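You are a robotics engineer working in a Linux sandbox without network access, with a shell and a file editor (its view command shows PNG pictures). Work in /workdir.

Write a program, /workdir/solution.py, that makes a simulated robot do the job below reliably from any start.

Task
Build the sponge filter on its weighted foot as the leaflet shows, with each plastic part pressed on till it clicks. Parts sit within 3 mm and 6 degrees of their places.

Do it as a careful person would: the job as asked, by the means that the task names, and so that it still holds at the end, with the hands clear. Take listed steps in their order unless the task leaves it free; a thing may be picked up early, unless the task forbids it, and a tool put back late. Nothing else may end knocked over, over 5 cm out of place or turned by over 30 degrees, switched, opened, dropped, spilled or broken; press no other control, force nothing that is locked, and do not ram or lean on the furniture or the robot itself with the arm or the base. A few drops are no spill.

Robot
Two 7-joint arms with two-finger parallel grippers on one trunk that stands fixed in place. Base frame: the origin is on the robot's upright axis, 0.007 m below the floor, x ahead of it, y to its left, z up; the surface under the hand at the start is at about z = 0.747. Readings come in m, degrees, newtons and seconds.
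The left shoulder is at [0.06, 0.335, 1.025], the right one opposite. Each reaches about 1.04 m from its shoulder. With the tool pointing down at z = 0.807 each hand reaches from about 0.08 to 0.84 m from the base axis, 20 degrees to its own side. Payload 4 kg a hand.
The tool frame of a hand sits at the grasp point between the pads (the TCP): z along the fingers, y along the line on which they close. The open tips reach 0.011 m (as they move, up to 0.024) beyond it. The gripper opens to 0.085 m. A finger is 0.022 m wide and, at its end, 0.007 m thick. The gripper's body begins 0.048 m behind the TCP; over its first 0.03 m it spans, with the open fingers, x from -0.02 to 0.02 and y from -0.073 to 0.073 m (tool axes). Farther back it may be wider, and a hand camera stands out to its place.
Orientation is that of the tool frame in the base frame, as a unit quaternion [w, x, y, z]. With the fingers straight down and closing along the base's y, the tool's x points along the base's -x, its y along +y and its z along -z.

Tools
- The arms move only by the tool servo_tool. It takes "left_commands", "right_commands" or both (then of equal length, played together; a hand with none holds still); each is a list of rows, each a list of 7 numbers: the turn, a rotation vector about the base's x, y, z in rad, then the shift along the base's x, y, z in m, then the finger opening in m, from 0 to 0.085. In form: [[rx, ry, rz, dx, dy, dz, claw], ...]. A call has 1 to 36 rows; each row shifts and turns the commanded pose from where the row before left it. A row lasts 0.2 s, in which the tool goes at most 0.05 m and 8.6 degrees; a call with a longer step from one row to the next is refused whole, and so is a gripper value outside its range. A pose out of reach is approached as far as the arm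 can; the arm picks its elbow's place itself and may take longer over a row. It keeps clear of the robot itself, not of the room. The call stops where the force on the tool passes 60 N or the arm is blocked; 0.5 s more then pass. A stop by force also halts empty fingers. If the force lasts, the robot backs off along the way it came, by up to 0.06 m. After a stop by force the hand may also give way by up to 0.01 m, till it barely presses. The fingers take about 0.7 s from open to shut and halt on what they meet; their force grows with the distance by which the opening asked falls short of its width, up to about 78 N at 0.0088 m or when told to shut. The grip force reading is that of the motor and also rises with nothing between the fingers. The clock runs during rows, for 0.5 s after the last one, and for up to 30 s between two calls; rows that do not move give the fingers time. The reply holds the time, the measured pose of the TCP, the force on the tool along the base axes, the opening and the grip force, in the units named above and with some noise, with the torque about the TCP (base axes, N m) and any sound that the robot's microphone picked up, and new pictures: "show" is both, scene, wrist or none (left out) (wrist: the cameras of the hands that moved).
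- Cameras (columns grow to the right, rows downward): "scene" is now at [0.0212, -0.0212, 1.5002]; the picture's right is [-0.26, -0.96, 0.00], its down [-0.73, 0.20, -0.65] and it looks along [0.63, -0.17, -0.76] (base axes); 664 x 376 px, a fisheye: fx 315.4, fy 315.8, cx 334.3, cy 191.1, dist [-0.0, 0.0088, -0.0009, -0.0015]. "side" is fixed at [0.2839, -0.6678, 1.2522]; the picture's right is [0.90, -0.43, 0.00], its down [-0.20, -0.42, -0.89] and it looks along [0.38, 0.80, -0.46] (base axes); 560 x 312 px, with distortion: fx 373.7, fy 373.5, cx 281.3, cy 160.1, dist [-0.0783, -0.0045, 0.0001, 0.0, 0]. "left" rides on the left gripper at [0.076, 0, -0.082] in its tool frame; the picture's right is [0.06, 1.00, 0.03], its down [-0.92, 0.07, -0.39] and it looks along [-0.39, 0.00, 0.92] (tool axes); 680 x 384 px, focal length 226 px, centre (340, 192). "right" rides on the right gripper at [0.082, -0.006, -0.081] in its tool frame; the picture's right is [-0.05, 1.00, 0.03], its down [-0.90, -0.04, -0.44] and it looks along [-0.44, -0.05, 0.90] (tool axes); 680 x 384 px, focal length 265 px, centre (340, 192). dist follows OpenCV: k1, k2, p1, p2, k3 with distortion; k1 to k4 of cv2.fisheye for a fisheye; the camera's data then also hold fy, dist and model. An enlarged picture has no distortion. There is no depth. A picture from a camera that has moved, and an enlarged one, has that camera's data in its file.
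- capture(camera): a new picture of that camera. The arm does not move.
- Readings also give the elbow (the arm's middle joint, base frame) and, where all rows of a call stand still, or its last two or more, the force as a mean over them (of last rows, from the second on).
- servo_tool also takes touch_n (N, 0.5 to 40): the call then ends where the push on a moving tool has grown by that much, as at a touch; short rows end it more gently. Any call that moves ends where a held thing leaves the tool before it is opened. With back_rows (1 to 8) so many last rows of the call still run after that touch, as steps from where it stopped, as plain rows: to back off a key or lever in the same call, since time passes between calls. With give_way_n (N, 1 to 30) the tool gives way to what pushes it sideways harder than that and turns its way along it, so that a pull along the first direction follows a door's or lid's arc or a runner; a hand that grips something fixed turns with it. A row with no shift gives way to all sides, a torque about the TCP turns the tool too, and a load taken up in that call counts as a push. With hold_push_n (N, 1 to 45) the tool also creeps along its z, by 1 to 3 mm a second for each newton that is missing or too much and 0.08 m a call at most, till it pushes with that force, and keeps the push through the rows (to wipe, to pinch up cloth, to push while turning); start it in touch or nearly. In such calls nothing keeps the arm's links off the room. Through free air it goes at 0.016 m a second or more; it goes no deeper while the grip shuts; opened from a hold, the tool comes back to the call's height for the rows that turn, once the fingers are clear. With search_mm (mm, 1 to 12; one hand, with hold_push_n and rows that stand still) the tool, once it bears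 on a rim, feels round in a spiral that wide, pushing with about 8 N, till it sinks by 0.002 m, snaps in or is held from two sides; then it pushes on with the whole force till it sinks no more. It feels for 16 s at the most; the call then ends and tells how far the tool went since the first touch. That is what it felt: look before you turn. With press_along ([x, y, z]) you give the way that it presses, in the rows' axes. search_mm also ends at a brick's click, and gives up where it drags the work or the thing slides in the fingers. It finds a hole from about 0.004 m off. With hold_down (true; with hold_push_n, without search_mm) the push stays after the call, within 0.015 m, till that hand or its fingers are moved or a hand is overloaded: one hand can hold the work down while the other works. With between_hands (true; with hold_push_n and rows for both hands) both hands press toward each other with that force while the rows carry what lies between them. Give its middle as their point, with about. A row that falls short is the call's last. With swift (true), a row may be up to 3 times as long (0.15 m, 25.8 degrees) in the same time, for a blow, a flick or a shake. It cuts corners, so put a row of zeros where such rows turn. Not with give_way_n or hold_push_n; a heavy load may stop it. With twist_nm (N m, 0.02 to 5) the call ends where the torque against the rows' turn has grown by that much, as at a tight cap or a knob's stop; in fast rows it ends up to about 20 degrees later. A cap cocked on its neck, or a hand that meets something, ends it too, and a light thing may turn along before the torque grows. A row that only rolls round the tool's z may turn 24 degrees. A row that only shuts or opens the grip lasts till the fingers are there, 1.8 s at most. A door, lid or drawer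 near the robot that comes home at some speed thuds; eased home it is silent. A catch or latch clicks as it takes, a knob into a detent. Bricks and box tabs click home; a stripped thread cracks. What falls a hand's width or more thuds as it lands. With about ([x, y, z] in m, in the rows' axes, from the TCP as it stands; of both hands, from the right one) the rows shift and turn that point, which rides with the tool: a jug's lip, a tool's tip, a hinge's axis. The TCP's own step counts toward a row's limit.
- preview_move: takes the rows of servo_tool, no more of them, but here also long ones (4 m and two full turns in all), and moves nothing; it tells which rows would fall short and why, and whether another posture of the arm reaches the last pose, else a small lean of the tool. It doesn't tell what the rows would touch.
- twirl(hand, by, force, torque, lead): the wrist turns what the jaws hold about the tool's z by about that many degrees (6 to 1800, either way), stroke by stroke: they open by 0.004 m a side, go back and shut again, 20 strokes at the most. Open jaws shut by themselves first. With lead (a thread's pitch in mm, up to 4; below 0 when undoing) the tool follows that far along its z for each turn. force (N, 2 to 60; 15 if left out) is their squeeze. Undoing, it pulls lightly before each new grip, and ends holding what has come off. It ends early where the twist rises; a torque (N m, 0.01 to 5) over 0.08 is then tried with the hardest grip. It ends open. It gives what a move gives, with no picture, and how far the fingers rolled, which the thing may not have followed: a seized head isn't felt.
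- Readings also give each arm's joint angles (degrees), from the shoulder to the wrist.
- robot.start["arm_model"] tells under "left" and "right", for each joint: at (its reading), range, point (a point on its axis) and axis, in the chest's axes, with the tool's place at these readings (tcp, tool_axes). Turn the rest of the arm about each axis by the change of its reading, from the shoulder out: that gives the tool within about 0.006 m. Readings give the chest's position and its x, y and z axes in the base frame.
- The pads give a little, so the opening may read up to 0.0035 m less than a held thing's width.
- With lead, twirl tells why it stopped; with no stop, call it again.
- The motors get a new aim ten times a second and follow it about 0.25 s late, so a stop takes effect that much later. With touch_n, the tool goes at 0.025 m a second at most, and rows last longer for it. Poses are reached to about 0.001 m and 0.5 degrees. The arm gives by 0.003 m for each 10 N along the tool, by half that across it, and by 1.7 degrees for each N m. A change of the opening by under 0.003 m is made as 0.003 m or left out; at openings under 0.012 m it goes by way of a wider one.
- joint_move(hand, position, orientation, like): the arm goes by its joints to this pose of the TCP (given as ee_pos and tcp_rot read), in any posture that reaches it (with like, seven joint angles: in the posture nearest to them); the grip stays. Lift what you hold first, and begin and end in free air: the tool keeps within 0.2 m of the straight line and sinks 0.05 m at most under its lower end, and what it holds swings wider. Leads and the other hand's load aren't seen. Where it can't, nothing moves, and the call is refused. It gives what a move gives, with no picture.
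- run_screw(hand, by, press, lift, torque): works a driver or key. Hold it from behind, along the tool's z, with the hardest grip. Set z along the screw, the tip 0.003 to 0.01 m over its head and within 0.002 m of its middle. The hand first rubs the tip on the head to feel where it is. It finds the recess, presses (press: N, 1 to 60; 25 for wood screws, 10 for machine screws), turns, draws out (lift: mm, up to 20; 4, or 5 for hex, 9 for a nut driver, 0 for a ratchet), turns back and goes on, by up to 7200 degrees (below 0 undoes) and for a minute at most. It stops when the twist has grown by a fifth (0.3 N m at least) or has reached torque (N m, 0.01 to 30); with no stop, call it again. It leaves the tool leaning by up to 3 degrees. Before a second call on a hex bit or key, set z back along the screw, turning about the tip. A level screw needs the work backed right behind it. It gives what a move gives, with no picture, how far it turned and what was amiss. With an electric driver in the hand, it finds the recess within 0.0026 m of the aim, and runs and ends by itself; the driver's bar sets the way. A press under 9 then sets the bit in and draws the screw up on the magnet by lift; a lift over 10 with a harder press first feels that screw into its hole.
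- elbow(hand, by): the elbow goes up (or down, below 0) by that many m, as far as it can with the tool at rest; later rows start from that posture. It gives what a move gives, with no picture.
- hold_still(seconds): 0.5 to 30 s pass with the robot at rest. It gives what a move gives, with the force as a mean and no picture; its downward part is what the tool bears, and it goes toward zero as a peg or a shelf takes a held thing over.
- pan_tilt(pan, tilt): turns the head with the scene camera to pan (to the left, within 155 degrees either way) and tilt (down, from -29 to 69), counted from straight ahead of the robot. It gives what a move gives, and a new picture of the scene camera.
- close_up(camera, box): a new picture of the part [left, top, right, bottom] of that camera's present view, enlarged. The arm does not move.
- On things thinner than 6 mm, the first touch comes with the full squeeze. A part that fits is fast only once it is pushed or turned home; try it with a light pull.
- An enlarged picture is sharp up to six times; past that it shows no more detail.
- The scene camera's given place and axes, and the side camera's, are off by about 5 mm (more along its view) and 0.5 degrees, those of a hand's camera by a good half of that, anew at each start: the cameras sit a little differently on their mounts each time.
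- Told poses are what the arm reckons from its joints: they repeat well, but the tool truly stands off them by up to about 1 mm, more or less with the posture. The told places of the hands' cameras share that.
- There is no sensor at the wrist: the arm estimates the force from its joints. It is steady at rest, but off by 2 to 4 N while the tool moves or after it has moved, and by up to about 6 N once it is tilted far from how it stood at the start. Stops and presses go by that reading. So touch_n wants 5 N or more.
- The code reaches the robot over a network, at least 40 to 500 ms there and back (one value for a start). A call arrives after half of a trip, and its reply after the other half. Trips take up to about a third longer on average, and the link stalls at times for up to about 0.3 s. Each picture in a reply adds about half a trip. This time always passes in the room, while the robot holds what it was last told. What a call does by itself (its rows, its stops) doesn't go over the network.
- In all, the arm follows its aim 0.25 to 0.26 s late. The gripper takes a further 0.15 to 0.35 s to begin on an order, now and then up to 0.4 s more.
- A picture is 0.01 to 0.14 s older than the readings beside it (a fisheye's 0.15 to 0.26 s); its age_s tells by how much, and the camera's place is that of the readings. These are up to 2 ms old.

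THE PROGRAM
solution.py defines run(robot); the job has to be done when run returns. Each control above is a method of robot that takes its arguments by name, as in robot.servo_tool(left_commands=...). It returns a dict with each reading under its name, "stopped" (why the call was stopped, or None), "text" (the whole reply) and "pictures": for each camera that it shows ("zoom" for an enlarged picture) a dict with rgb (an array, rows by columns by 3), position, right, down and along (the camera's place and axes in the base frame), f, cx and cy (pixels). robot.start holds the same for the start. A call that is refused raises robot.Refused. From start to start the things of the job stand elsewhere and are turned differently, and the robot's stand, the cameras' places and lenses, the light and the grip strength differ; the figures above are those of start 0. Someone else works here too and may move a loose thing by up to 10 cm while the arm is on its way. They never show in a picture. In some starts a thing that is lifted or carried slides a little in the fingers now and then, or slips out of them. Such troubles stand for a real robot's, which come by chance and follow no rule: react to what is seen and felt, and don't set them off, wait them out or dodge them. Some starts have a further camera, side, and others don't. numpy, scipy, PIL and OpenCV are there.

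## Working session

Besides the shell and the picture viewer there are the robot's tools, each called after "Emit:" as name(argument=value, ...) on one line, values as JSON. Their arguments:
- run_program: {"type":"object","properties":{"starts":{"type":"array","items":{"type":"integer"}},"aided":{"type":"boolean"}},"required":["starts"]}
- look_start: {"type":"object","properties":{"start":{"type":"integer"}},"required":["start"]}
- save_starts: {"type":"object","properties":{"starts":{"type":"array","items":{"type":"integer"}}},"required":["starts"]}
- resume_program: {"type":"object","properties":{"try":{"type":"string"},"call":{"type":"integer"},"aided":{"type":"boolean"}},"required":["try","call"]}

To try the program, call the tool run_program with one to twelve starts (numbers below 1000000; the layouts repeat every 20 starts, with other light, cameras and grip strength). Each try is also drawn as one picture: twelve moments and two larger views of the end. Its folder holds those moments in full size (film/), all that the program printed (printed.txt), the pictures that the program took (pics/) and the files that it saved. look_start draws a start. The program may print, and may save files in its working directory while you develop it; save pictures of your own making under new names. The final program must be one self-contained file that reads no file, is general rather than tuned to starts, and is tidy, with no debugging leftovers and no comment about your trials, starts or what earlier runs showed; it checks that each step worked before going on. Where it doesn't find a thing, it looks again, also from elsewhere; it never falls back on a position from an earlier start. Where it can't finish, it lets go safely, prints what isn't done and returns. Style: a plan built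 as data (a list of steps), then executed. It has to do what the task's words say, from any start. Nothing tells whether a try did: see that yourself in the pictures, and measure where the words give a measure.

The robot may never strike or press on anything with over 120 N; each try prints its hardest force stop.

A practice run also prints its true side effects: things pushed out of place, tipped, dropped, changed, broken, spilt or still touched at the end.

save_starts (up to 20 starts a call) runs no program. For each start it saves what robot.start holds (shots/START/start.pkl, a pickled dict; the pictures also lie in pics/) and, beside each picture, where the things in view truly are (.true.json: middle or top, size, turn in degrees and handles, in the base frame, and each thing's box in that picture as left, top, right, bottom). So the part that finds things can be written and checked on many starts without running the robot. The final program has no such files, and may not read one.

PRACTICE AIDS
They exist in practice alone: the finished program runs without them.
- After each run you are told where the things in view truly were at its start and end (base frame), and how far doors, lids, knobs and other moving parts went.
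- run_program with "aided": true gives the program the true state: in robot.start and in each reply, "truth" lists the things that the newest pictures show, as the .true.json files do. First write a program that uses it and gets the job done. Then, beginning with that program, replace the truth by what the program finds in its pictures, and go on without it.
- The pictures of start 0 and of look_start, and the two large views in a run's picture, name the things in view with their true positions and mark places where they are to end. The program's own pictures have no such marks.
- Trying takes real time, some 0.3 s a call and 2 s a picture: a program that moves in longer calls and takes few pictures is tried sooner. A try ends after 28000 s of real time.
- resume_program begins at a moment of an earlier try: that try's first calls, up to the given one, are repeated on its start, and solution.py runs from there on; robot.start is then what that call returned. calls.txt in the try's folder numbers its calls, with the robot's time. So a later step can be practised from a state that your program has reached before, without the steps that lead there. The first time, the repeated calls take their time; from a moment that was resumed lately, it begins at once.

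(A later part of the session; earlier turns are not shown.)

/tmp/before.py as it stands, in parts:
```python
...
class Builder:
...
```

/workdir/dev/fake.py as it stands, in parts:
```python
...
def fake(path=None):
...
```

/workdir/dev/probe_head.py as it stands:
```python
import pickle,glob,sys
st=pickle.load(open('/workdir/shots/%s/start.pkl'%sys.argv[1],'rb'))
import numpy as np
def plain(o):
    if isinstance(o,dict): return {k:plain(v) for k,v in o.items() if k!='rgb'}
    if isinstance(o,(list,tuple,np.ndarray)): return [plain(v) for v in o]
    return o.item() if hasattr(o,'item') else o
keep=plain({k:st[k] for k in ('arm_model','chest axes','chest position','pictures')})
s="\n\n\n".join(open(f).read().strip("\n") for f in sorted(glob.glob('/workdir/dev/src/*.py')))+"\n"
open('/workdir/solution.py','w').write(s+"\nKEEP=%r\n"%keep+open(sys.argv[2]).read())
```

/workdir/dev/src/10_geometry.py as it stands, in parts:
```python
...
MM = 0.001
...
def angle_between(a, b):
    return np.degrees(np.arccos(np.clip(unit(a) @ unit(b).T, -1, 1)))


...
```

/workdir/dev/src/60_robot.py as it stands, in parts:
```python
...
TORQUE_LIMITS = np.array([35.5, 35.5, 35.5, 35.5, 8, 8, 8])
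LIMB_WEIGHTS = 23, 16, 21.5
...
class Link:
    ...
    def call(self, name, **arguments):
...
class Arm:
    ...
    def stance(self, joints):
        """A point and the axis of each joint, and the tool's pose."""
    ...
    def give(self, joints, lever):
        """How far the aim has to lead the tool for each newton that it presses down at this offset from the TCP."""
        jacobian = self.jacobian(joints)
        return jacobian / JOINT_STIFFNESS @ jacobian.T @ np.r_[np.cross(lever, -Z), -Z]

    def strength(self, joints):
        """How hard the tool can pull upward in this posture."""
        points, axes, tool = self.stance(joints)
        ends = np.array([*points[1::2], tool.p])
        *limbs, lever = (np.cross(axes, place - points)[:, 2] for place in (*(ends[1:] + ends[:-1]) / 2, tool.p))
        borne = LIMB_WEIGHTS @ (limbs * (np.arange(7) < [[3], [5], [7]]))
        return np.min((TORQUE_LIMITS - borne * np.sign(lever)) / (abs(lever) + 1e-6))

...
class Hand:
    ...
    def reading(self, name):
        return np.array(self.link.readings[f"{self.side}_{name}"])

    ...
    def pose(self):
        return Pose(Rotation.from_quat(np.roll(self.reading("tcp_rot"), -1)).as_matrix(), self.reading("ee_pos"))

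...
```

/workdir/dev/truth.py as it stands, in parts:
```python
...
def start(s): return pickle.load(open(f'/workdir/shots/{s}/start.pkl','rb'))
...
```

```bash
cd /workdir; cat dev/debug.py; cat dev/probe.py | head -60
```

```text
# ================================================================ DEBUG (dev builds only)
import pickle, time, traceback
np.set_printoptions(precision=1, suppress=True, linewidth=200)
_LOG = open("log.txt", "w"); _S = dict(n=0, T={}, t=0, link=None, depth=0)
_NAMES = {"weighted foot": "weighted filter foot"}
def log(*a): print("%6.1f" % _S["t"], *a, file=_LOG, flush=True)
def _draw(P, items, tag):
    im = (255 * np.clip(P.image * 150 / 255, 0, 1) ** .7).astype("uint8")[..., ::-1].copy()
    for s, pose in items:
        _, px, _ = P.outline(s, pose, 7 / P.scale(pose @ s.middle))
        for u in px: cv2.circle(im, tuple(np.round(u * 16).astype(int)), 12, (255, 0, 255), -1, cv2.LINE_AA, 4)
    return im
def _save(Ps, items, tag, extra=None):
    _S["n"] += 1; name = "d%03d_%s" % (_S["n"], tag.replace(" ", "_"))
    ims = [_draw(P, items, tag) for P in Ps]
    ims = [cv2.resize(im, (round(im.shape[1] * 384 / im.shape[0]), 384), interpolation=cv2.INTER_AREA) if len(ims) > 1 else im for im in ims]
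    cv2.imwrite(name + ".jpg", np.hstack(ims))
    return name
def _raw(P): return dict(image=np.float16(P.image), camera=(P.camera.R, P.camera.p), f=P.f, centre=P.centre, doubt=P.doubt)
def _err(thing, pose):
    t = _S["T"].get(_NAMES.get(thing.name, thing.name))
    if thing in BOARDS and "tube board" in _S["T"]: t = min((v for k, v in _S["T"].items() if k.endswith("board")), key=lambda v: np.linalg.norm(v["centre"] - pose.p))
    return "" if t is None else "err%s tilt %.1f/%d" % ((pose @ thing.shape.middle - t["centre"]) / MM, angle_between(Z, pose.z), t["tilt"])
def _rel(thing):
    T = _S["T"]; t = T.get(thing.name); f = T.get("weighted filter foot")
    return "" if not (t and f) else "TRUE%s %d foot%s %d" % ((np.array(t["centre"]) - f["centre"]) / MM + Z * (14 - t["size"][2] * 500), t["tilt"], f["centre"], f["tilt"])
def _wrap(owner, name, after=None, before=None):
    f = owner[name] if isinstance(owner, dict) else getattr(owner, name)
    def g(*a, **k):
        if before: before(*a, **k)
        t = time.process_time(); r = f(*a, **k); _S["dt"] = time.process_time() - t
        if after:
            try: after(r, *a, **k)
            except Exception: log("DEBUGERR", traceback.format_exc().splitlines()[-1])
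        return r
    if isinstance(owner, dict): owner[name] = g
    else: setattr(owner, name, g)
def _call(r, s, name, **k):
    _S["t"] = r.get("time", _S["t"]) or _S["t"]
    for t in r.get("truth") or []: _S["T"][t["name"]] = t
    if r.get("stopped") or r.get("heard"): log("   !", name, str(r.get("stopped"))[:60], "heard", r.get("heard"))
    if name == "joint_move":
        d = np.abs(np.array(r[k["hand"] + "_joint angles"]) - k["like"]).max()
        log("   jm", k["hand"], np.round(k["position"] * 1000), np.round(k["like"]), "OFF %d" % d if d > 8 else "")
    if name == "servo_tool" and _S.get("press"):
        h, p0 = _S["press"]; w = p0.way_to(h.pose)
        log("   pr", w[3:] / MM, np.degrees(w[:3]), h.reading("contact_force"), h.reading("finger_gap"), h.reading("gripper_force"))
_wrap(Link, "call", _call)
_init = Setback.__init__
def _sb(s, *a):
    _init(s, *a); log("   jm refused" if "refused" in a[0] else "SETBACK " + a[0]); _S["sb"] = _S.get("sb", 0) + ("refused" not in a[0]) + 3 * ("to be found" in a[0])
    if _S["sb"] > _LIMIT: raise RuntimeError("too many setbacks")
_LIMIT = 25
Setback.__init__ = _sb
def _bf(r, thing, *a, **k): _S["merit"] = r[0]; _S["pose"] = r[1]
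_wrap(globals(), "best_fit", _bf)
def _mp(r, thing, sighting, pictures, level):
    r = r[1] if r[0] >= SURE else None
    n = _save(pictures, [(thing.shape, _S["pose"])], "meas " + thing.name) if r is None or pictures[0].f > 300 or thing in BOARDS else ""
    log(" measured", thing.name, "%.2f" % _S["merit"], "NONE" if r is None else _err(thing, r), "%.1fs" % _S["dt"], n[:4])
_wrap(globals(), "measured_pose", _mp)
_wrap(globals(), "find_pegs", lambda r, *a: log(" pegs", r and r.y))
def _ti(r, s, table):
    n = _save([table.chart], [(t.shape, v[0].pose) for t, v in r.items() if v] + s.screens(), "map")
    log(" map", " ".join("%s:%s" % (t.name.split()[-1][:4], "/".join("%.2f" % x.score for x in v[:2])) for t, v in r.items()).replace("0.", "."), "%.1fs" % _S["dt"], n[:4])
_wrap(Scene, "take_in", _ti)
_wrap(Scene, "follow_filter", lambda r, s, P: log(" follow", r, s.foot.p / MM, "%.1fs" % _S["dt"], "" if r else _save([P], [(s.filter_shape(), s.foot)], "follow")))
_wrap(Hand, "calibrate", lambda r, s: log(" calib", s.side, s.camera_error.p / MM, np.degrees(rotation_vector(s.camera_error.R))))
def _state(scene):
    P = lambda p: p and (p.R, p.p); key = lambda t: (*PARTS, *BOARDS).index(t)
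    return dict(level=scene.level, bare=scene.bare, clutter=np.float32(scene.clutter), foot=P(scene.foot), leaflet=P(scene.leaflet), built={key(t): P(p) for t, p in scene.built.items()},
                measured={key(t): P(p) for t, p in scene.measured.items()}, sighted={key(t): P(v[0].pose) for t, v in scene.sighted.items() if v}, pegs=[P(p) for p in scene.pegs.values() if p])
def _pg(g, scene, hands, part, *a):
    _S["n"] += 1; pickle.dump((_state(scene), (*PARTS, *BOARDS).index(part)), open("d%03d_scene.pkl" % _S["n"], "wb"))
    if g is None: return log(" GRASP none", part.name, "%.1fs" % _S["dt"], _S["n"])
    t, u = g.pose @ g.hold, g.goal @ g.hold
    log(" GRASP", part.name, g.hand.side, "cost %.1f" % g.cost, "w %.0f/%.0f" % (g.width / MM, g.opening / MM), "in tool", g.hold.inverse.p / MM, "pick tilt %.0f roll %.0f place tilt %.0f hd %.0f" % (angle_between(t.z, -Z), 90 - angle_between(t.y, Z), angle_between(u.z, -Z), heading_of(forward_of(u))), "%.1fs" % _S["dt"], _S["n"])
_wrap(globals(), "plan_grasp", _pg)
def _keep(r, *a, **k): _S["last"] = r
_wrap(View, "close_up", _keep)
_la = Surveyor.look_again
def _look(s, hand, part, pose):
    try: return _la(s, hand, part, pose)
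    finally: log(" again %.2f" % _S["merit"], (_S["pose"] @ part.shape.middle - pose @ part.shape.middle) / MM, _err(part, _S["pose"]), _save([_S["last"]], [(part.shape, _S["pose"])], "again")[:4])
Surveyor.look_again = _look
def _rf(r, *a, **k): _S["fits"] = r
_wrap(globals(), "refine", _rf)
def _paf(r, s, forms, guesses, pictures, *a, **k):
    sc = s.scene; part = s.step.part; pose = r or _S["pose"]; w = guesses[0].way_to(pose)
    n = _save([P.behind((sc.filter_shape(), sc.foot), (part.shape, pose)) for P in pictures], [(part.shape, pose), (sc.socket.shape, sc.foot @ sc.built[sc.socket])], "at " + part.name)
    log(" held" if "axes" in k else " INSPECT", "NONE" if r is None else "", "%.2f" % _S["merit"], "sup", np.round([f.support * 100 for f in _S["fits"]]), "d", w[3:] / MM, np.degrees(w[:3]), "rel", (pose @ part.shape.middle - part.shape.middle - sc.foot.p) / MM, _rel(part), "gap %.1f" % (s.hand.other.reading("finger_gap") / MM), *("%.0f/%.0f" % (heading_of(sc.top - P.camera.p), 90 - angle_between(P.camera.p - sc.top, Z)) for P in pictures), n[:4])
_wrap(Watcher, "part_near", _paf)
def _p0(s, *a, **k): _S["press"] = (s, s.pose)
def _p1(r, s, point, depth, force, *a, **k): _S["press"] = None; log(" pressed %.1f of %.1f" % (r / MM, depth / MM))
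_wrap(Hand, "press", _p1, _p0)
_wrap(Hand, "check_load", None, lambda s, **k: log(" check gap %.1f of %.1f asked %.1f F %.0f" % (s.reading("finger_gap") / MM, s.load.width / MM, s.opening / MM, s.reading("gripper_force"))))
_wrap(Builder, "turn_over", None, lambda s, step: log(" TURN OVER"))
_wrap(Builder, "perform", None, lambda s, step: log("=====", step.part.name))
_wrap(Builder, "push", None, lambda s, step, pose: log(" PUSH", step.part.name))
_run = run
def run(robot):
    t = time.time()
    try: _run(robot)
    except Exception: log("CRASH", "limit" if _S.get("sb", 0) > _LIMIT else traceback.format_exc()[-900:]); print("CRASH")
    log("END real %.0f cpu %.0f" % (time.time() - t, time.process_time()))
"""usage: probe.py START scene.pkl FIRST_STEP_INDEX [extra.py]  -> solution.py for resume_program"""
import pickle,glob,sys,numpy as np
st=pickle.load(open('/workdir/shots/%s/start.pkl'%sys.argv[1],'rb'))
def plain(o):
    if isinstance(o,dict): return {k:plain(v) for k,v in o.items() if k!='rgb'}
    if isinstance(o,(list,tuple,np.ndarray)): return [plain(v) for v in o]
    return o.item() if hasattr(o,'item') else o
keep=plain({k:st[k] for k in st if k in ('arm_model','chest axes','chest position','pictures') or k.endswith(('ee_pos','tcp_rot'))})
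sc=pickle.load(open(sys.argv[2],'rb'))[0]
s="\n\n\n".join(open(f).read().strip("\n") for f in sorted(glob.glob('/workdir/dev/src/*.py')))+"\n"
s=s.replace("build_plan(RINGS), 0\n","build_plan(RINGS), %s\n"%sys.argv[3])
s+=open('/workdir/dev/debug.py').read()+"\nKEEP=%r\nSC=%r\n"%(keep,plain({k:sc[k] for k in('level','foot','leaflet','built')}))+'''
_bi = Builder.__init__
def _bi2(s, robot):
    now = dict(robot.start); robot.start.update(KEEP); _bi(s, robot); s.link.readings.update(now)
    for h in s.hands: h.opening = round(float(h.reading("finger_gap")), 3)
Builder.__init__ = _bi2
def _begin(s):
    sc = s.scene; sc.level, sc.foot, sc.leaflet = SC["level"], Pose(*SC["foot"]), Pose(*SC["leaflet"])
    sc.built = {PARTS[k]: Pose(*v) for k, v in SC["built"].items()}; sc.fast = [t for t in sc.built if t not in RINGS and t is not STONE]
    for h in s.hands: h.grip(WIDE_OPEN); h.calibrate()
    return RINGS
Surveyor.begin = _begin
'''
if len(sys.argv)>4: s+=open(sys.argv[4]).read()
compile(s,'s','exec'); open('/workdir/solution.py','w').write(s)
```

```bash
cd /workdir && cat > dev/p50.py <<'E'

np.set_printoptions(precision=1, suppress=True, linewidth=200)
def run(robot):
    now = dict(robot.start); robot.start.update({k: v for k, v in KEEP.items()})
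    b = Builder(robot); b.link.readings.update(now)
    L, R = b.hands
    L.opening = R.opening = 0
    def show(tag, r=None):
        r = r or b.link.readings
        print(tag, "t %.1f" % r["time"], r.get("stopped"), r.get("heard"))
        for h in (R, L):
            print("  ", h.side, h.pose.p / MM, "F", h.reading("contact_force"), "T", h.reading("wrist_torque"), "gap %.1f" % (h.reading("finger_gap") / MM), "grip", h.reading("gripper_force"), "tilt %.1f" % angle_between(h.pose.z, -Z), "roll %.1f" % (90 - angle_between(h.pose.y, Z)))
        T = {t["name"]: t for t in r.get("truth") or []}
        for n in ("lift tube", "sponge cap", "weighted filter foot"):
            if n in T: print("     ", n, np.array(T[n]["centre"]) / MM, T[n]["tilt"])
    show("start")
    print("joints", R.joints, L.joints, "strength", R.arm.strength(R.joints))
    point = L.pose @ (0.012 * Z)
    def rows(hand, forces):
        return np.outer(forces, np.r_[hand.arm.give(hand.joints, point - hand.pose.p), 0])
    ramp = np.full(14, 1 / 14)
    pulling, holding = rows(R, np.pad(-60 * ramp, 3)), rows(L, np.pad(47 * ramp, (0, 6)))
    print("lead", pulling.sum(0) / MM, holding.sum(0) / MM)
    r = b.link.call("servo_tool", right_commands=pulling, left_commands=holding, show="scene")
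    show("pulled", r)
    r = b.link.call("servo_tool", right_commands=np.zeros((5, 7)), left_commands=np.zeros((5, 7)), show="scene")
    show("held", r)
E
python3 dev/probe_head.py 325 dev/p50.py
```

```text
(no output)
```

Emit:
resume_program(try="049_start325", call=860, aided=true)

```text
start 325: the program ran to its end; ended at 1441 s after 2 calls; force stops 0; side effects: sf lid is still touched; sf tube is still touched; picture: runs/051_start325/film.png
truly, at the start (base frame, m): weighted filter foot middle [0.676, -0.086, 0.747], turned 21.0 degrees; ceramic ring middle [0.628, 0.18, 0.752], turned 38.0 degrees; coarse sponge middle [0.857, 0.219, 0.76], turned -74.0 degrees; fine sponge middle [0.724, 0.161, 0.756], turned 2.0 degrees; air stone middle [0.736, -0.353, 0.748], turned -155.0 degrees; slotted core middle [0.744, -0.265, 0.792], turned 29.0 degrees; sponge cap middle [0.606, -0.311, 0.763], turned 54.0 degrees; lift tube middle [0.753, -0.179, 0.752], turned -154.0 degrees; outlet spout middle [0.677, -0.263, 0.754], turned 119.0 degrees; air inlet middle [0.577, -0.151, 0.741], turned -109.0 degrees; teal t-shirt middle [0.687, -0.538, 0.768], its own corners (two of the hem, then the upper outer ends) [[0.7, -0.602, 0.734], [0.663, -0.543, 0.734], [0.719, -0.437, 0.734], [0.731, -0.522, 0.734]], the middle of its top edge [0.712, -0.527, 0.809], 17% lying open; tube board middle [0.659, -0.247, 0.741], turned -85.0 degrees
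truly, at the end (base frame, m): weighted filter foot middle [0.678, -0.089, 0.747], turned 24.0 degrees; ceramic ring middle [0.678, -0.089, 0.759], turned 37.0 degrees; coarse sponge middle [0.678, -0.089, 0.787], turned -96.0 degrees; fine sponge middle [0.678, -0.089, 0.819], turned -31.0 degrees; air stone middle [0.677, -0.09, 0.846], turned -156.0 degrees; slotted core middle [0.678, -0.089, 0.799], turned 66.0 degrees; sponge cap middle [0.678, -0.089, 0.855], turned 56.0 degrees; lift tube middle [0.685, -0.089, 0.92], turned -148.0 degrees; outlet spout middle [0.477, -0.095, 0.753], turned 122.0 degrees; air inlet middle [0.577, -0.151, 0.741], turned -109.0 degrees; tube board middle [0.659, -0.247, 0.741], turned -85.0 degrees; sponge board middle [0.75, 0.194, 0.737], turned -116.0 degrees; sponge filter leaflet middle [0.978, -0.009, 0.865], turned -98.0 degrees
start t 1434.4 None None
   right [670.9 -92.7 890.8] F [0.2 7.8 0.1] T [-0.7  0.2 -0.6] gap 19.6 grip 40.1 tilt 69.5 roll 0.3
   left [668.  -77.1 851.1] F [-0.6  0.7 -1.7] T [-0.3 -0.6  0.1] gap 29.2 grip 52.1 tilt 90.0 roll -0.3
      lift tube [677. -87. 894.] 180
      sponge cap [677. -87. 855.] 0
      weighted filter foot [676. -87. 747.] 0
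joints [ -34.5   74.1  -64.7  112.8    6.1  -26.6 -114.4] [ 22.6  70.9  -0.2 101.   27.  -82.7  -3.2] strength 46.705503695243436
lead [-13.9 -56.7  -4.6   8.7  -1.6  23.2   0. ] [ 48.7  74.7   0.8  -9.9   5.2 -51.2   0. ]
pulled t 1439.5 stopped in row 20 (left hand): the arm was blocked; the commanded pose is now the measured one pop
   right [680.1 -94.7 916. ] F [-0.8  7.9 -1.1] T [-0.5  0.  -0.5] gap 19.2 grip 40.0 tilt 71.4 roll -2.7
   left [669.5 -79.2 850.2] F [-1.9  0.8 -0.6] T [-0.1 -0.5  0.2] gap 28.7 grip 52.0 tilt 90.9 roll 0.1
      lift tube [685. -89. 920.] 177
      sponge cap [678. -89. 855.] 0
      weighted filter foot [678. -89. 747.] 0
held t 1441.3 None None
   right [679.9 -94.7 915.9] F [-1.   7.9 -1.2] T [-0.5  0.  -0.6] gap 19.2 grip 39.6 tilt 71.4 roll -2.7
   left [669.5 -79.1 850.2] F [-2.4  0.9  0.7] T [-0.1 -0.5  0.2] gap 28.7 grip 51.6 tilt 91.0 roll 0.1
      lift tube [685. -89. 920.] 177
      sponge cap [678. -89. 855.] 0
      weighted filter foot [678. -89. 747.] 0
```

```bash
cd /workdir && python3 - <<'E'
L=[l.split() for l in open('runs/049_start325/calls.txt')]
L=[(int(l[0]),float(l[1]),l[3]) for l in L if l[0].isdigit()]
for i in range(800,len(L)):
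    d=L[i][1]-L[i-1][1]
    if L[i][2]=='servo_tool' and 4.5<d<5.8 and L[i-1][2]=='servo_tool':
        print(L[i][0], L[i][1], ' '.join('%s%.1f'%(L[j][2][0],L[j][1]-L[j-1][1]) for j in range(i-4,min(i+10,len(L)))))
E
head -3 runs/049_start325/calls.txt; ls runs/049_start325/film; ls runs/049_start325/pics | wc -l; ls runs/049_start325/pics | tail -4; diff runs/049_start325/solution.py dev/final_049.py && echo same
```

```text
861 1441.4 c0.3 s1.0 s2.1 s1.0 s5.2 s1.4 s1.5 s1.8 s1.3 s1.2 s1.7 j3.1 j2.8 j2.6
893 1505.5 c0.3 s1.0 s1.6 s1.1 s5.1 s1.4 s1.5 s1.8 s1.3 s1.2 s1.7 j3.2 j2.8 j2.6
925 1570.4 c0.2 s1.1 s1.6 s1.1 s5.1 s1.5 s1.4 s1.9 s1.2 s1.3 s1.7 j3.2 j2.7 j2.7
957 1631.7 c0.2 s1.1 s1.6 s1.1 s5.1 s1.4 s1.5 s1.8 s1.3 s1.2 s1.5 j3.1 j2.3 s1.9
988 1691.4 c0.3 s1.0 s2.1 s1.0 s5.2 s1.4 s1.6 s1.9 s1.2 s1.3 s1.5 j3.1 j2.3 s2.1
1019 1753.5 c0.2 s1.1 s1.4 s1.0 s5.2 s1.4 s1.5 s1.8 s1.3 s1.3 s1.7 j3.3 j2.7 j2.6
1050 1819.1 c0.2 s1.0 s2.1 s1.1 s5.1 s1.9 s1.4 s1.8 s1.4 s1.4 s1.7 j7.3 s1.7 s1.6
1079 1882.6 c0.2 s1.1 s2.0 s1.0 s5.2 s1.4 s1.5 s1.8 s1.3 s1.2 s1.7 j4.6 j4.5 s1.6
1 3.1 s joint_move
2 6.1 s joint_move
3 6.2 s capture
00_0s.png
01_43s.png
02_97s.png
03_194s.png
04_297s.png
05_457s.png
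06_726s.png
07_887s.png
08_1079s.png
09_1315s.png
10_1618s.png
11_1911s.png
788
990_left.json
990_left.png
991_zoom.json
991_zoom.png
same
```

```bash
cd /workdir && python3 - <<'E'
s=open('dev/p50.py').read()
i=s.index('    ramp = np.full')
s=s[:i]+'''    def line(tag, r):
        print(tag, str(r.get("stopped"))[:50], r.get("heard"), "R", R.pose.p / MM, R.reading("contact_force"), R.reading("wrist_torque"), "gap %.1f" % (R.reading("finger_gap") / MM), R.reading("gripper_force"), "tilt %.1f" % angle_between(R.pose.z, -Z), "L", L.pose.p / MM, L.reading("contact_force"))
    for k in range(1, 17):
        r = b.link.call("servo_tool", right_commands=rows(R, [-5, 0, 0]), left_commands=rows(L, [5 * (k <= 6), 0, 0]))
        line(5 * k, r)
        if r.get("heard") or r["stopped"]: break
'''
open('dev/p51.py','w').write(s)
E
python3 dev/probe_head.py 325 dev/p51.py
```

```text
(no output)
```

Emit:
resume_program(try="049_start325", call=860)

```text
start 325: the program ran to its end; ended at 1450 s after 12 calls; force stops 0; side effects: sf lid is still touched; sf tube is still touched; picture: runs/052_start325/film.png
truly, at the start (base frame, m): weighted filter foot middle [0.676, -0.086, 0.747], turned 21.0 degrees; ceramic ring middle [0.628, 0.18, 0.752], turned 38.0 degrees; coarse sponge middle [0.857, 0.219, 0.76], turned -74.0 degrees; fine sponge middle [0.724, 0.161, 0.756], turned 2.0 degrees; air stone middle [0.736, -0.353, 0.748], turned -155.0 degrees; slotted core middle [0.744, -0.265, 0.792], turned 29.0 degrees; sponge cap middle [0.606, -0.311, 0.763], turned 54.0 degrees; lift tube middle [0.753, -0.179, 0.752], turned -154.0 degrees; outlet spout middle [0.677, -0.263, 0.754], turned 119.0 degrees; air inlet middle [0.577, -0.151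, 0.741], turned -109.0 degrees; teal t-shirt middle [0.687, -0.538, 0.768], its own corners (two of the hem, then the upper outer ends) [[0.7, -0.602, 0.734], [0.663, -0.543, 0.734], [0.719, -0.437, 0.734], [0.731, -0.522, 0.734]], the middle of its top edge [0.712, -0.527, 0.809], 17% lying open; tube board middle [0.659, -0.247, 0.741], turned -85.0 degrees
truly, at the end (base frame, m): weighted filter foot middle [0.681, -0.091, 0.751], turned 22.0 degrees; coarse sponge middle [0.681, -0.09, 0.791], turned -99.0 degrees; fine sponge middle [0.682, -0.089, 0.823], turned -33.0 degrees; slotted core middle [0.681, -0.09, 0.804], turned 65.0 degrees; sponge cap middle [0.681, -0.088, 0.86], turned 57.0 degrees; lift tube middle [0.681, -0.088, 0.899], turned -145.0 degrees; outlet spout middle [0.477, -0.095, 0.753], turned 122.0 degrees; air inlet middle [0.577, -0.151, 0.741], turned -109.0 degrees; tube board middle [0.659, -0.247, 0.741], turned -85.0 degrees; sponge board middle [0.75, 0.194, 0.737], turned -116.0 degrees; sponge filter leaflet middle [0.978, -0.009, 0.865], turned -98.0 degrees
start t 1434.4 None None
   right [670.9 -92.7 890.8] F [0.2 7.8 0.1] T [-0.7  0.2 -0.6] gap 19.6 grip 40.1 tilt 69.5 roll 0.3
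   left [668.  -77.1 851.1] F [-0.6  0.7 -1.7] T [-0.3 -0.6  0.1] gap 29.2 grip 52.1 tilt 90.0 roll -0.3
joints [ -34.5   74.1  -64.7  112.8    6.1  -26.6 -114.4] [ 22.6  70.9  -0.2 101.   27.  -82.7  -3.2] strength 46.705503695243436
5 None None R [671.2 -92.4 890.9] [-0.5  8.4 -5.5] [-0.7  0.3 -0.5] gap 19.6 40.8 tilt 69.5 L [668.3 -76.8 851.2] [-0.7  0.5  3.2]
10 None None R [672.3 -92.6 890.9] [ -0.1   7.9 -13.7] [-0.6  0.4 -0.3] gap 19.6 40.7 tilt 69.5 L [669.6 -76.7 851.2] [1.5 1.  8.7]
15 None None R [672.3 -93.1 891.1] [ -1.4   8.5 -17.4] [-0.6  0.3 -0.3] gap 19.6 40.1 tilt 69.3 L [669.6 -77.6 851.1] [ 2.6  0.6 14.6]
20 None None R [672.3 -92.8 891.1] [ -2.9   8.5 -20.3] [-0.6  0.4 -0.6] gap 19.6 39.9 tilt 69.2 L [669.6 -77.3 851.1] [ 2.3 -0.6 19.9]
25 None None R [672.4 -93.  891.2] [ -2.6   8.8 -23.8] [-0.6  0.2 -0.4] gap 19.6 40.1 tilt 69.2 L [669.7 -77.5 851.1] [ 2.  -0.4 25. ]
30 None None R [672.4 -93.3 891. ] [ -3.8   7.5 -26.9] [-0.3  0.3 -0.4] gap 19.6 40.6 tilt 69.2 L [669.7 -77.9 851. ] [ 3.   0.5 30.8]
35 None None R [672.7 -93.  891.2] [ -4.7   7.  -29.1] [-0.3  0.4 -0.4] gap 19.6 40.6 tilt 69.1 L [670.1 -77.7 851.1] [ 2.8  0.5 30.4]
40 None None R [672.8 -93.3 891.2] [ -4.1   8.3 -31.9] [-0.4  0.5 -0.4] gap 19.6 40.9 tilt 69.2 L [670.1 -77.7 851.1] [ 3.   0.1 30.1]
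45 None None R [673.3 -93.5 891. ] [ -4.2   8.2 -33.3] [-0.5  0.4 -0.4] gap 19.6 40.3 tilt 69.0 L [670.3 -78.  851.2] [ 3.6 -0.4 30.2]
50 None None R [673.6 -93.2 891.5] [ -4.9   8.  -35.5] [-0.6  0.6 -0.5] gap 19.6 40.9 tilt 69.1 L [670.8 -78.1 851.6] [ 3.7 -0.8 30.3]
55 None None R [674.1 -93.8 893.1] [ -5.6   8.8 -36.5] [-0.8  0.6 -0.6] gap 19.6 40.6 tilt 69.2 L [671.4 -78.5 853.1] [ 4.7 -0.9 31.5]
60 stopped in row 3 (left hand): the arm was blocked; None R [674.9 -93.5 895.5] [-1.2  7.5 -4.3] [-0.6  0.2 -0.5] gap 19.6 40.8 tilt 69.2 L [672.4 -78.5 855.4] [ 0.7 -0.5 -0.2]
```

```bash
cd /workdir && python3 - <<'E'
s=open('dev/p51.py').read()
i=s.index('    for k in range(1, 17)')
s=s[:i]+'''    r = b.link.call("servo_tool", left_commands=np.zeros((15, 7)), hold_push_n=45, press_along=[0, 0, -1], hold_down=True)
    line("hold", r); print(r["text"][-400:])
    for k in range(1, 22):
        r = b.link.call("servo_tool", right_commands=rows(R, [-5, 0, 0]))
        line(5 * k, r); print("     ", R.joints)
        if r.get("heard") or r["stopped"]: break
'''
open('dev/p52.py','w').write(s)
E
python3 dev/probe_head.py 325 dev/p52.py
```

```text
(no output)
```

Emit:
resume_program(try="049_start325", call=860)

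```text
start 325: the program ran to its end; ended at 1466 s after 22 calls; force stops 0; side effects: sf lid is still touched; sf tube is still touched; picture: runs/053_start325/film.png
truly, at the start (base frame, m): weighted filter foot middle [0.676, -0.086, 0.747], turned 21.0 degrees; ceramic ring middle [0.628, 0.18, 0.752], turned 38.0 degrees; coarse sponge middle [0.857, 0.219, 0.76], turned -74.0 degrees; fine sponge middle [0.724, 0.161, 0.756], turned 2.0 degrees; air stone middle [0.736, -0.353, 0.748], turned -155.0 degrees; slotted core middle [0.744, -0.265, 0.792], turned 29.0 degrees; sponge cap middle [0.606, -0.311, 0.763], turned 54.0 degrees; lift tube middle [0.753, -0.179, 0.752], turned -154.0 degrees; outlet spout middle [0.677, -0.263, 0.754], turned 119.0 degrees; air inlet middle [0.577, -0.151, 0.741], turned -109.0 degrees; teal t-shirt middle [0.687, -0.538, 0.768], its own corners (two of the hem, then the upper outer ends) [[0.7, -0.602, 0.734], [0.663, -0.543, 0.734], [0.719, -0.437, 0.734], [0.731, -0.522, 0.734]], the middle of its top edge [0.712, -0.527, 0.809], 17% lying open; tube board middle [0.659, -0.247, 0.741], turned -85.0 degrees
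truly, at the end (base frame, m): weighted filter foot middle [0.692, -0.092, 0.773], turned 22.0 degrees; coarse sponge middle [0.69, -0.091, 0.812], turned -98.0 degrees; fine sponge middle [0.689, -0.09, 0.844], turned -33.0 degrees; slotted core middle [0.69, -0.091, 0.825], turned 65.0 degrees; sponge cap middle [0.687, -0.089, 0.881], turned 57.0 degrees; lift tube middle [0.685, -0.088, 0.92], turned -145.0 degrees; outlet spout middle [0.477, -0.095, 0.753], turned 122.0 degrees; air inlet middle [0.577, -0.151, 0.741], turned -109.0 degrees; tube board middle [0.659, -0.247, 0.741], turned -85.0 degrees; sponge filter leaflet middle [0.978, -0.009, 0.865], turned -98.0 degrees; sponge board middle [0.75, 0.194, 0.737], turned -116.0 degrees
]
45 None None R [676.4 -94.2 901.6] [ -3.8   8.4 -16.4] [-0.7  0.3 -0.5] gap 19.6 40.1 tilt 70.1 L [674.6 -78.8 860.2] [ 3.9 -0.2 11.3]
      [ -34.3   72.9  -65.   112.5    5.7  -26.8 -113.9]
50 None None R [676.5 -94.1 902.6] [ -4.    8.1 -17.9] [-0.4  0.4 -0.5] gap 19.6 40.7 tilt 70.1 L [675.1 -78.9 861.2] [ 3.6  0.7 12.5]
      [ -34.4   72.9  -65.1  112.5    6.   -26.7 -113.7]
55 None None R [677.1 -94.1 904. ] [ -5.1   8.7 -19.4] [-0.7  0.3 -0.6] gap 19.6 40.0 tilt 70.0 L [675.5 -78.8 862.2] [ 4.4 -0.3 13.8]
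      [ -34.4   72.7  -65.2  112.3    5.8  -26.4 -113.7]
60 None None R [677.  -94.3 905.3] [ -5.    8.3 -20.7] [-0.5  0.5 -0.5] gap 19.6 40.2 tilt 70.2 L [675.7 -79.3 863.7] [ 5.  -0.3 13.2]
      [ -34.4   72.4  -65.1  112.5    5.7  -26.7 -113.6]
65 None None R [677.6 -94.3 906.4] [ -3.6   8.4 -21.5] [-0.6  0.4 -0.5] gap 19.6 40.8 tilt 70.1 L [675.9 -79.1 864.7] [ 5.1  0.5 15.3]
      [ -34.3   72.2  -65.1  112.5    5.4  -26.7 -113.6]
70 None None R [677.6 -94.4 907.7] [ -5.5   8.7 -23. ] [-0.5  0.5 -0.5] gap 19.6 40.4 tilt 70.5 L [676.5 -79.1 866.3] [ 4.7  0.  17.1]
      [ -34.4   72.5  -65.3  112.6    5.7  -27.1 -113.5]
75 None None R [677.9 -94.  908.6] [ -5.4   8.2 -23.4] [-0.6  0.4 -0.6] gap 19.6 40.7 tilt 70.5 L [676.6 -79.  866.9] [ 4.9 -0.4 17.4]
      [ -34.3   72.3  -65.3  112.6    5.5  -27.1 -113.5]
80 None None R [678.3 -94.2 909.6] [ -5.9   8.5 -23.9] [-0.6  0.7 -0.4] gap 19.6 40.3 tilt 70.4 L [677.3 -79.4 868.2] [ 6.8 -0.1 18.5]
      [ -34.5   72.2  -65.4  112.3    5.8  -26.3 -113.3]
85 None None R [678.7 -94.2 910.8] [ -6.9   9.2 -25.5] [-0.7  0.6 -0.6] gap 19.6 40.6 tilt 70.4 L [677.6 -79.3 869.4] [ 7.2 -0.4 19.8]
      [ -34.5   71.9  -65.5  112.2    5.6  -26.2 -113.3]
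90 None None R [678.7 -94.4 912.3] [ -7.1   8.4 -26.8] [-0.7  0.8 -0.5] gap 19.6 40.7 tilt 70.5 L [677.7 -79.4 870.7] [ 7.5  0.5 20.6]
      [ -34.5   71.8  -65.5  112.4    5.7  -26.5 -113.1]
95 None None R [679.2 -94.  913.6] [ -8.1   9.2 -27.5] [-0.7  0.7 -0.7] gap 19.6 40.2 tilt 70.7 L [678.4 -79.1 872.1] [ 7.4  1.2 22.2]
      [ -34.3   71.7  -65.5  112.6    5.4  -27.3 -113.1]
100 None None R [679.6 -94.  914.7] [ -7.8   9.4 -29.2] [-0.8  0.7 -0.6] gap 19.6 40.1 tilt 70.8 L [678.7 -79.3 873.1] [ 7.4  0.8 22.8]
      [ -34.3   71.6  -65.5  112.5    5.3  -27.2 -113.1]
105 None None R [679.7 -94.1 916. ] [ -9.4   9.2 -31.4] [-0.5  0.5 -0.8] gap 19.6 40.4 tilt 70.8 L [678.9 -79.4 874.5] [ 7.3 -0.4 23.1]
      [ -34.3   71.4  -65.5  112.5    5.3  -27.1 -113. ]
```

```bash
cd /workdir && head -14 runs/053_start325/printed.txt | cut -c1-600
```

```text
start t 1434.4 None None
   right [670.9 -92.7 890.8] F [0.2 7.8 0.1] T [-0.7  0.2 -0.6] gap 19.6 grip 40.1 tilt 69.5 roll 0.3
   left [668.  -77.1 851.1] F [-0.6  0.7 -1.7] T [-0.3 -0.6  0.1] gap 29.2 grip 52.1 tilt 90.0 roll -0.3
joints [ -34.5   74.1  -64.7  112.8    6.1  -26.6 -114.4] [ 22.6  70.9  -0.2 101.   27.  -82.7  -3.2] strength 46.705503695243436
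hold stopped in row 15 (left hand): the arm was blocked None R [671.5 -94.  890.7] [-0.5  6.9 -0.7] [-0.6  0.1 -0.7] gap 19.6 40.5 tilt 69.7 L [668.8 -78.  849.5] [-3.2  0.5 -0.4]
s: [-34.6, 74.3, -64.8, 112.8, 6.3, -26.6, -114.3]
right_elbow: [0.3869, -0.5671, 1.1442]
left joints allow a turn about the tool's z of: [260.0, -270.0]
chest position: [-0.0, -0.0, 1.0247]
chest axes: [[1.0, 0.0, 0.0001], [0.0, 1.0, 0.0], [-0.0001, 0.0, 1.0]]
head pan, tilt: [0.1, 47.0]
stops so far: 5
stopped in row 15 (left hand): the arm was blocked; the commanded pose is now the measured one
5 None None R [673.1 -94.  890.7] [-0.7  7.8 -3.8] [-0.6 -0.  -0.6] gap 19.6 40.7 tilt 69.7 L [670.5 -78.2 849.9] [-1.5  0.   1.5]
```

```bash
cd /workdir && python3 - <<'E'
s=open('dev/p51.py').read()
i=s.index('    for k in range(1, 17)')
s=s[:i]+'''    ramp = np.full(14, 1 / 14)
    for pull in (45, 50, 55, 60, 65, 70, 80, 90):
        pulling, holding = rows(R, np.pad(-pull * ramp, 3)), rows(L, np.pad(47 * ramp, (0, 6)))
        r = b.link.call("servo_tool", right_commands=pulling, left_commands=holding)
        line(pull, r); print("     ", R.joints)
        if r.get("heard") or not r["stopped"]: break
'''
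open('dev/p53.py','w').write(s)
E
python3 dev/probe_head.py 325 dev/p53.py
```

```text
(no output)
```

Emit:
resume_program(try="049_start325", call=860)

```text
start 325: the program ran to its end; ended at 1455 s after 4 calls; force stops 0; side effects: sf lid is still touched; sf tube is still touched; picture: runs/054_start325/film.png
truly, at the start (base frame, m): weighted filter foot middle [0.676, -0.086, 0.747], turned 21.0 degrees; ceramic ring middle [0.628, 0.18, 0.752], turned 38.0 degrees; coarse sponge middle [0.857, 0.219, 0.76], turned -74.0 degrees; fine sponge middle [0.724, 0.161, 0.756], turned 2.0 degrees; air stone middle [0.736, -0.353, 0.748], turned -155.0 degrees; slotted core middle [0.744, -0.265, 0.792], turned 29.0 degrees; sponge cap middle [0.606, -0.311, 0.763], turned 54.0 degrees; lift tube middle [0.753, -0.179, 0.752], turned -154.0 degrees; outlet spout middle [0.677, -0.263, 0.754], turned 119.0 degrees; air inlet middle [0.577, -0.151, 0.741], turned -109.0 degrees; teal t-shirt middle [0.687, -0.538, 0.768], its own corners (two of the hem, then the upper outer ends) [[0.7, -0.602, 0.734], [0.663, -0.543, 0.734], [0.719, -0.437, 0.734], [0.731, -0.522, 0.734]], the middle of its top edge [0.712, -0.527, 0.809], 17% lying open; tube board middle [0.659, -0.247, 0.741], turned -85.0 degrees
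truly, at the end (base frame, m): weighted filter foot middle [0.682, -0.093, 0.747], turned 26.0 degrees; coarse sponge middle [0.682, -0.092, 0.787], turned -94.0 degrees; fine sponge middle [0.682, -0.092, 0.819], turned -29.0 degrees; sponge cap middle [0.682, -0.092, 0.855], turned 57.0 degrees; lift tube middle [0.689, -0.088, 0.92], turned -146.0 degrees; outlet spout middle [0.477, -0.095, 0.753], turned 122.0 degrees; air inlet middle [0.577, -0.151, 0.741], turned -109.0 degrees; tube board middle [0.659, -0.247, 0.741], turned -85.0 degrees; sponge filter leaflet middle [0.978, -0.009, 0.865], turned -98.0 degrees; sponge board middle [0.75, 0.194, 0.737], turned -116.0 degrees
start t 1434.4 None None
   right [670.9 -92.7 890.8] F [0.2 7.8 0.1] T [-0.7  0.2 -0.6] gap 19.6 grip 40.1 tilt 69.5 roll 0.3
   left [668.  -77.1 851.1] F [-0.6  0.7 -1.7] T [-0.3 -0.6  0.1] gap 29.2 grip 52.1 tilt 90.0 roll -0.3
joints [ -34.5   74.1  -64.7  112.8    6.1  -26.6 -114.4] [ 22.6  70.9  -0.2 101.   27.  -82.7  -3.2] strength 46.705503695243436
45 stopped in row 20 (left hand): the arm was blocked None R [672.5 -93.3 891.3] [-1.8  7.8 -0.9] [-0.5  0.1 -0.5] gap 19.6 40.5 tilt 69.2 L [669.6 -77.7 851.1] [ 0.6  0.1 -1.7]
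      [ -34.5   73.8  -64.7  112.4    5.9  -25.8 -113.7]
50 stopped in row 20 (left hand): the arm was blocked None R [672.9 -92.9 891.4] [-0.6  5.5 -0.4] [-0.6  0.1 -0.3] gap 19.6 40.8 tilt 69.1 L [670.1 -77.6 850.8] [1.3 0.9 0. ]
      [ -34.3   73.7  -64.7  112.3    5.4  -25.8 -113. ]
55 stopped in row 20 (left hand): the arm was blocked None R [674.3 -92.6 892.6] [ 0.5  6.8 -0.4] [-0.7  0.1 -0.5] gap 19.6 40.2 tilt 69.0 L [672.  -77.8 851.7] [-0.3  0.9  0.4]
      [ -34.1   73.5  -64.7  112.1    5.   -25.8 -112.2]
60 stopped in row 20 (left hand): the arm was blocked pop R [683.4 -94.4 916.8] [ 1.4  6.9 -0.7] [-0.5 -0.  -0.4] gap 19.6 40.6 tilt 70.9 L [673.1 -82.6 849.5] [-0.8  1.1  1.5]
      [ -34.2   71.5  -65.7  111.8    5.2  -26.6 -111.2]
```

```bash
cd /workdir && cat dev/e13.py; cat dev/fake.py; cat dev/snaps.py
```

```text
exec(open('/workdir/dev/fake.py').read()); import re
plan=build_plan(RINGS)
for run in sorted(glob.glob('runs/040_*')+glob.glob('runs/034_*')):
    L=open(run+'/log.txt').read()
    m=re.search(r'TURN OVER.*?GRASP lift[^\n]* (\d+)\n',L,re.S) or re.search(r'GRASP outlet[^\n]* (\d+)\n',L,re.S)
    if not m: continue
    r,b,part=fake(run+'/d%03d_scene.pkl'%int(m[1])); sc=b.scene; t=time.time()
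    Watcher=lambda *a:None
    def th(g,post):
        h=g.hand; h.grip(g.opening); h.travel(h.raised(g.tool),post); j=h.joints
        for k in range(10): j=j+np.degrees(np.linalg.lstsq(h.arm.jacobian(j),h.arm.stance(j)[2].way_to(g.tool)/(10-k),rcond=.01)[0])
        print(run[5:],(sc.foot.p[:2]*100).round(),h.side,'cost %.1f slant %.0f F %.0f/%.0f'%(g.cost,angle_between(g.tool.z,-Z),h.arm.strength(post),h.arm.strength(j)),post.round(),'in tool',g.hold.inverse.p/MM,'hd %.0f'%heading_of((g.goal@g.hold).z),len(r.log),end=' ')
        h.arm.swivel=0; h.other.load=None; h.other.park(); h.travel(h.raised((g.goal@g.hold).shifted(.014*Z))); print(len(r.log),'%.1f'%h.arm.strain(g.goal@g.hold),end=' '); raise Setback('ok')
    b.take_hold=th
    for h in b.hands: h.feel_down_to=lambda p,h=h: b.link.readings.update(r.put(h.side,h.arm.posture(p,h.joints,5))) or True
    try: b.turn_over(plan[6])
    except Setback as e: print(e,'%.1fs'%(time.time()-t))
exec(open('/workdir/dev/dv.py').read())
np.set_printoptions(precision=1)
class FakeRobot:
    class Refused(Exception): pass
    def __init__(s): s.start=pickle.load(open('/workdir/shots/0/start.pkl','rb')); s.log=[]
    def put(s,side,joints):
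        t=s.arms[side].stance(np.array(joints,float))[2]
        return {'stopped':None,side+'_joint angles':list(joints),side+'_ee_pos':t.p,side+'_tcp_rot':np.roll(Rotation.from_matrix(t.R).as_quat(),1)}
    def joint_move(s,hand,position,orientation,like): s.log.append((hand,np.round(np.array(position)*1000),np.round(like))); return s.put(hand,like)
    def servo_tool(s,**k):
        side=[h for h in('left','right') if h+'_commands' in k][0]; return {'stopped':None,side+'_finger_gap':k[side+'_commands'][-1][6]}
def fake(path=None):
    r=FakeRobot(); b=Builder(r); r.arms={h.side:h.arm for h in b.hands}; part=None
    for h in b.hands: b.link.readings.update(r.put(h.side,h.arm.posture(h.rest,0)))
    if path:
        st,k=pickle.load(open(path,'rb')); sc=b.scene; A=(*PARTS,*BOARDS); P=lambda p:p and Pose(*p); part=PARTS[k]
        sc.level,sc.bare,sc.clutter,sc.foot,sc.leaflet=st['level'],st['bare'],st['clutter'],P(st['foot']),P(st['leaflet'])
        sc.built={A[k]:P(v) for k,v in st['built'].items()}; sc.measured={A[k]:P(v) for k,v in st['measured'].items()}
        sc.sighted={A[k]:[Sighting(1,P(v),np.array([.02,0,1.5]))] for k,v in st['sighted'].items()}; sc.pegs=dict(enumerate(P(v) for v in st['pegs']))
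        sc.fast=[t for t in sc.built if t not in RINGS and t is not STONE]
    return r,b,part
import re,glob,sys
for d in sorted(glob.glob('/workdir/runs/%s*'%sys.argv[1])):
    part=None; F=[]; out=[]
    for l in open(d+'/log.txt'):
        if '=====' in l: part=l.split()[-1]
        m=re.search(r' pr \[.*?\] \[.*?\] \[(.*?)\]',l)
        if m: F.append(float(m[1].split()[2]))
        if 'pressed' in l: F=[]
        if 'snap' in l: out.append('%s>%.0f'%(part,F[-1] if F else 0))
    print(d[-7:],*out)
```

```bash
cd /workdir && cat > dev/e14.py <<'E'
exec(open('/workdir/dev/fake.py').read())
r,b,_=fake()
L,R=b.hands
def lim(arm,joints,sign):
    points, axes, tool = arm.stance(joints)
    ends = np.array([*points[1::2], tool.p])
    *limbs, lever = (np.cross(axes, place - points)[:, 2] for place in (*(ends[1:] + ends[:-1]) / 2, tool.p+.012*tool.z))
    borne = LIMB_WEIGHTS @ (limbs * (np.arange(7) < [[3], [5], [7]]))
    lever=lever*sign
    return (TORQUE_LIMITS - borne * np.sign(lever)) / (abs(lever) + 1e-6), lever*1000
print(*lim(R.arm,np.array([-34.5,74.1,-64.7,112.8,6.1,-26.6,-114.4]),1))
print(*lim(L.arm,np.array([22.6,70.9,-0.2,101.,27.,-82.7,-3.2]),-1))
print(L.arm.hand)
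E
python3 dev/e14.py
```

```text
[35500000.        47.6       45.8      267.8       54.7       54.7   536897.3] [   0.  -371.6 -542.3 -125.6  123.  -123.1   -0. ]
[35500000.        81.3      249.1      120.1      420.2       35.3   523404.2] [  0.  728.6 150.5 331.2  19.5 320.9   0. ]
0.309499996504083
```

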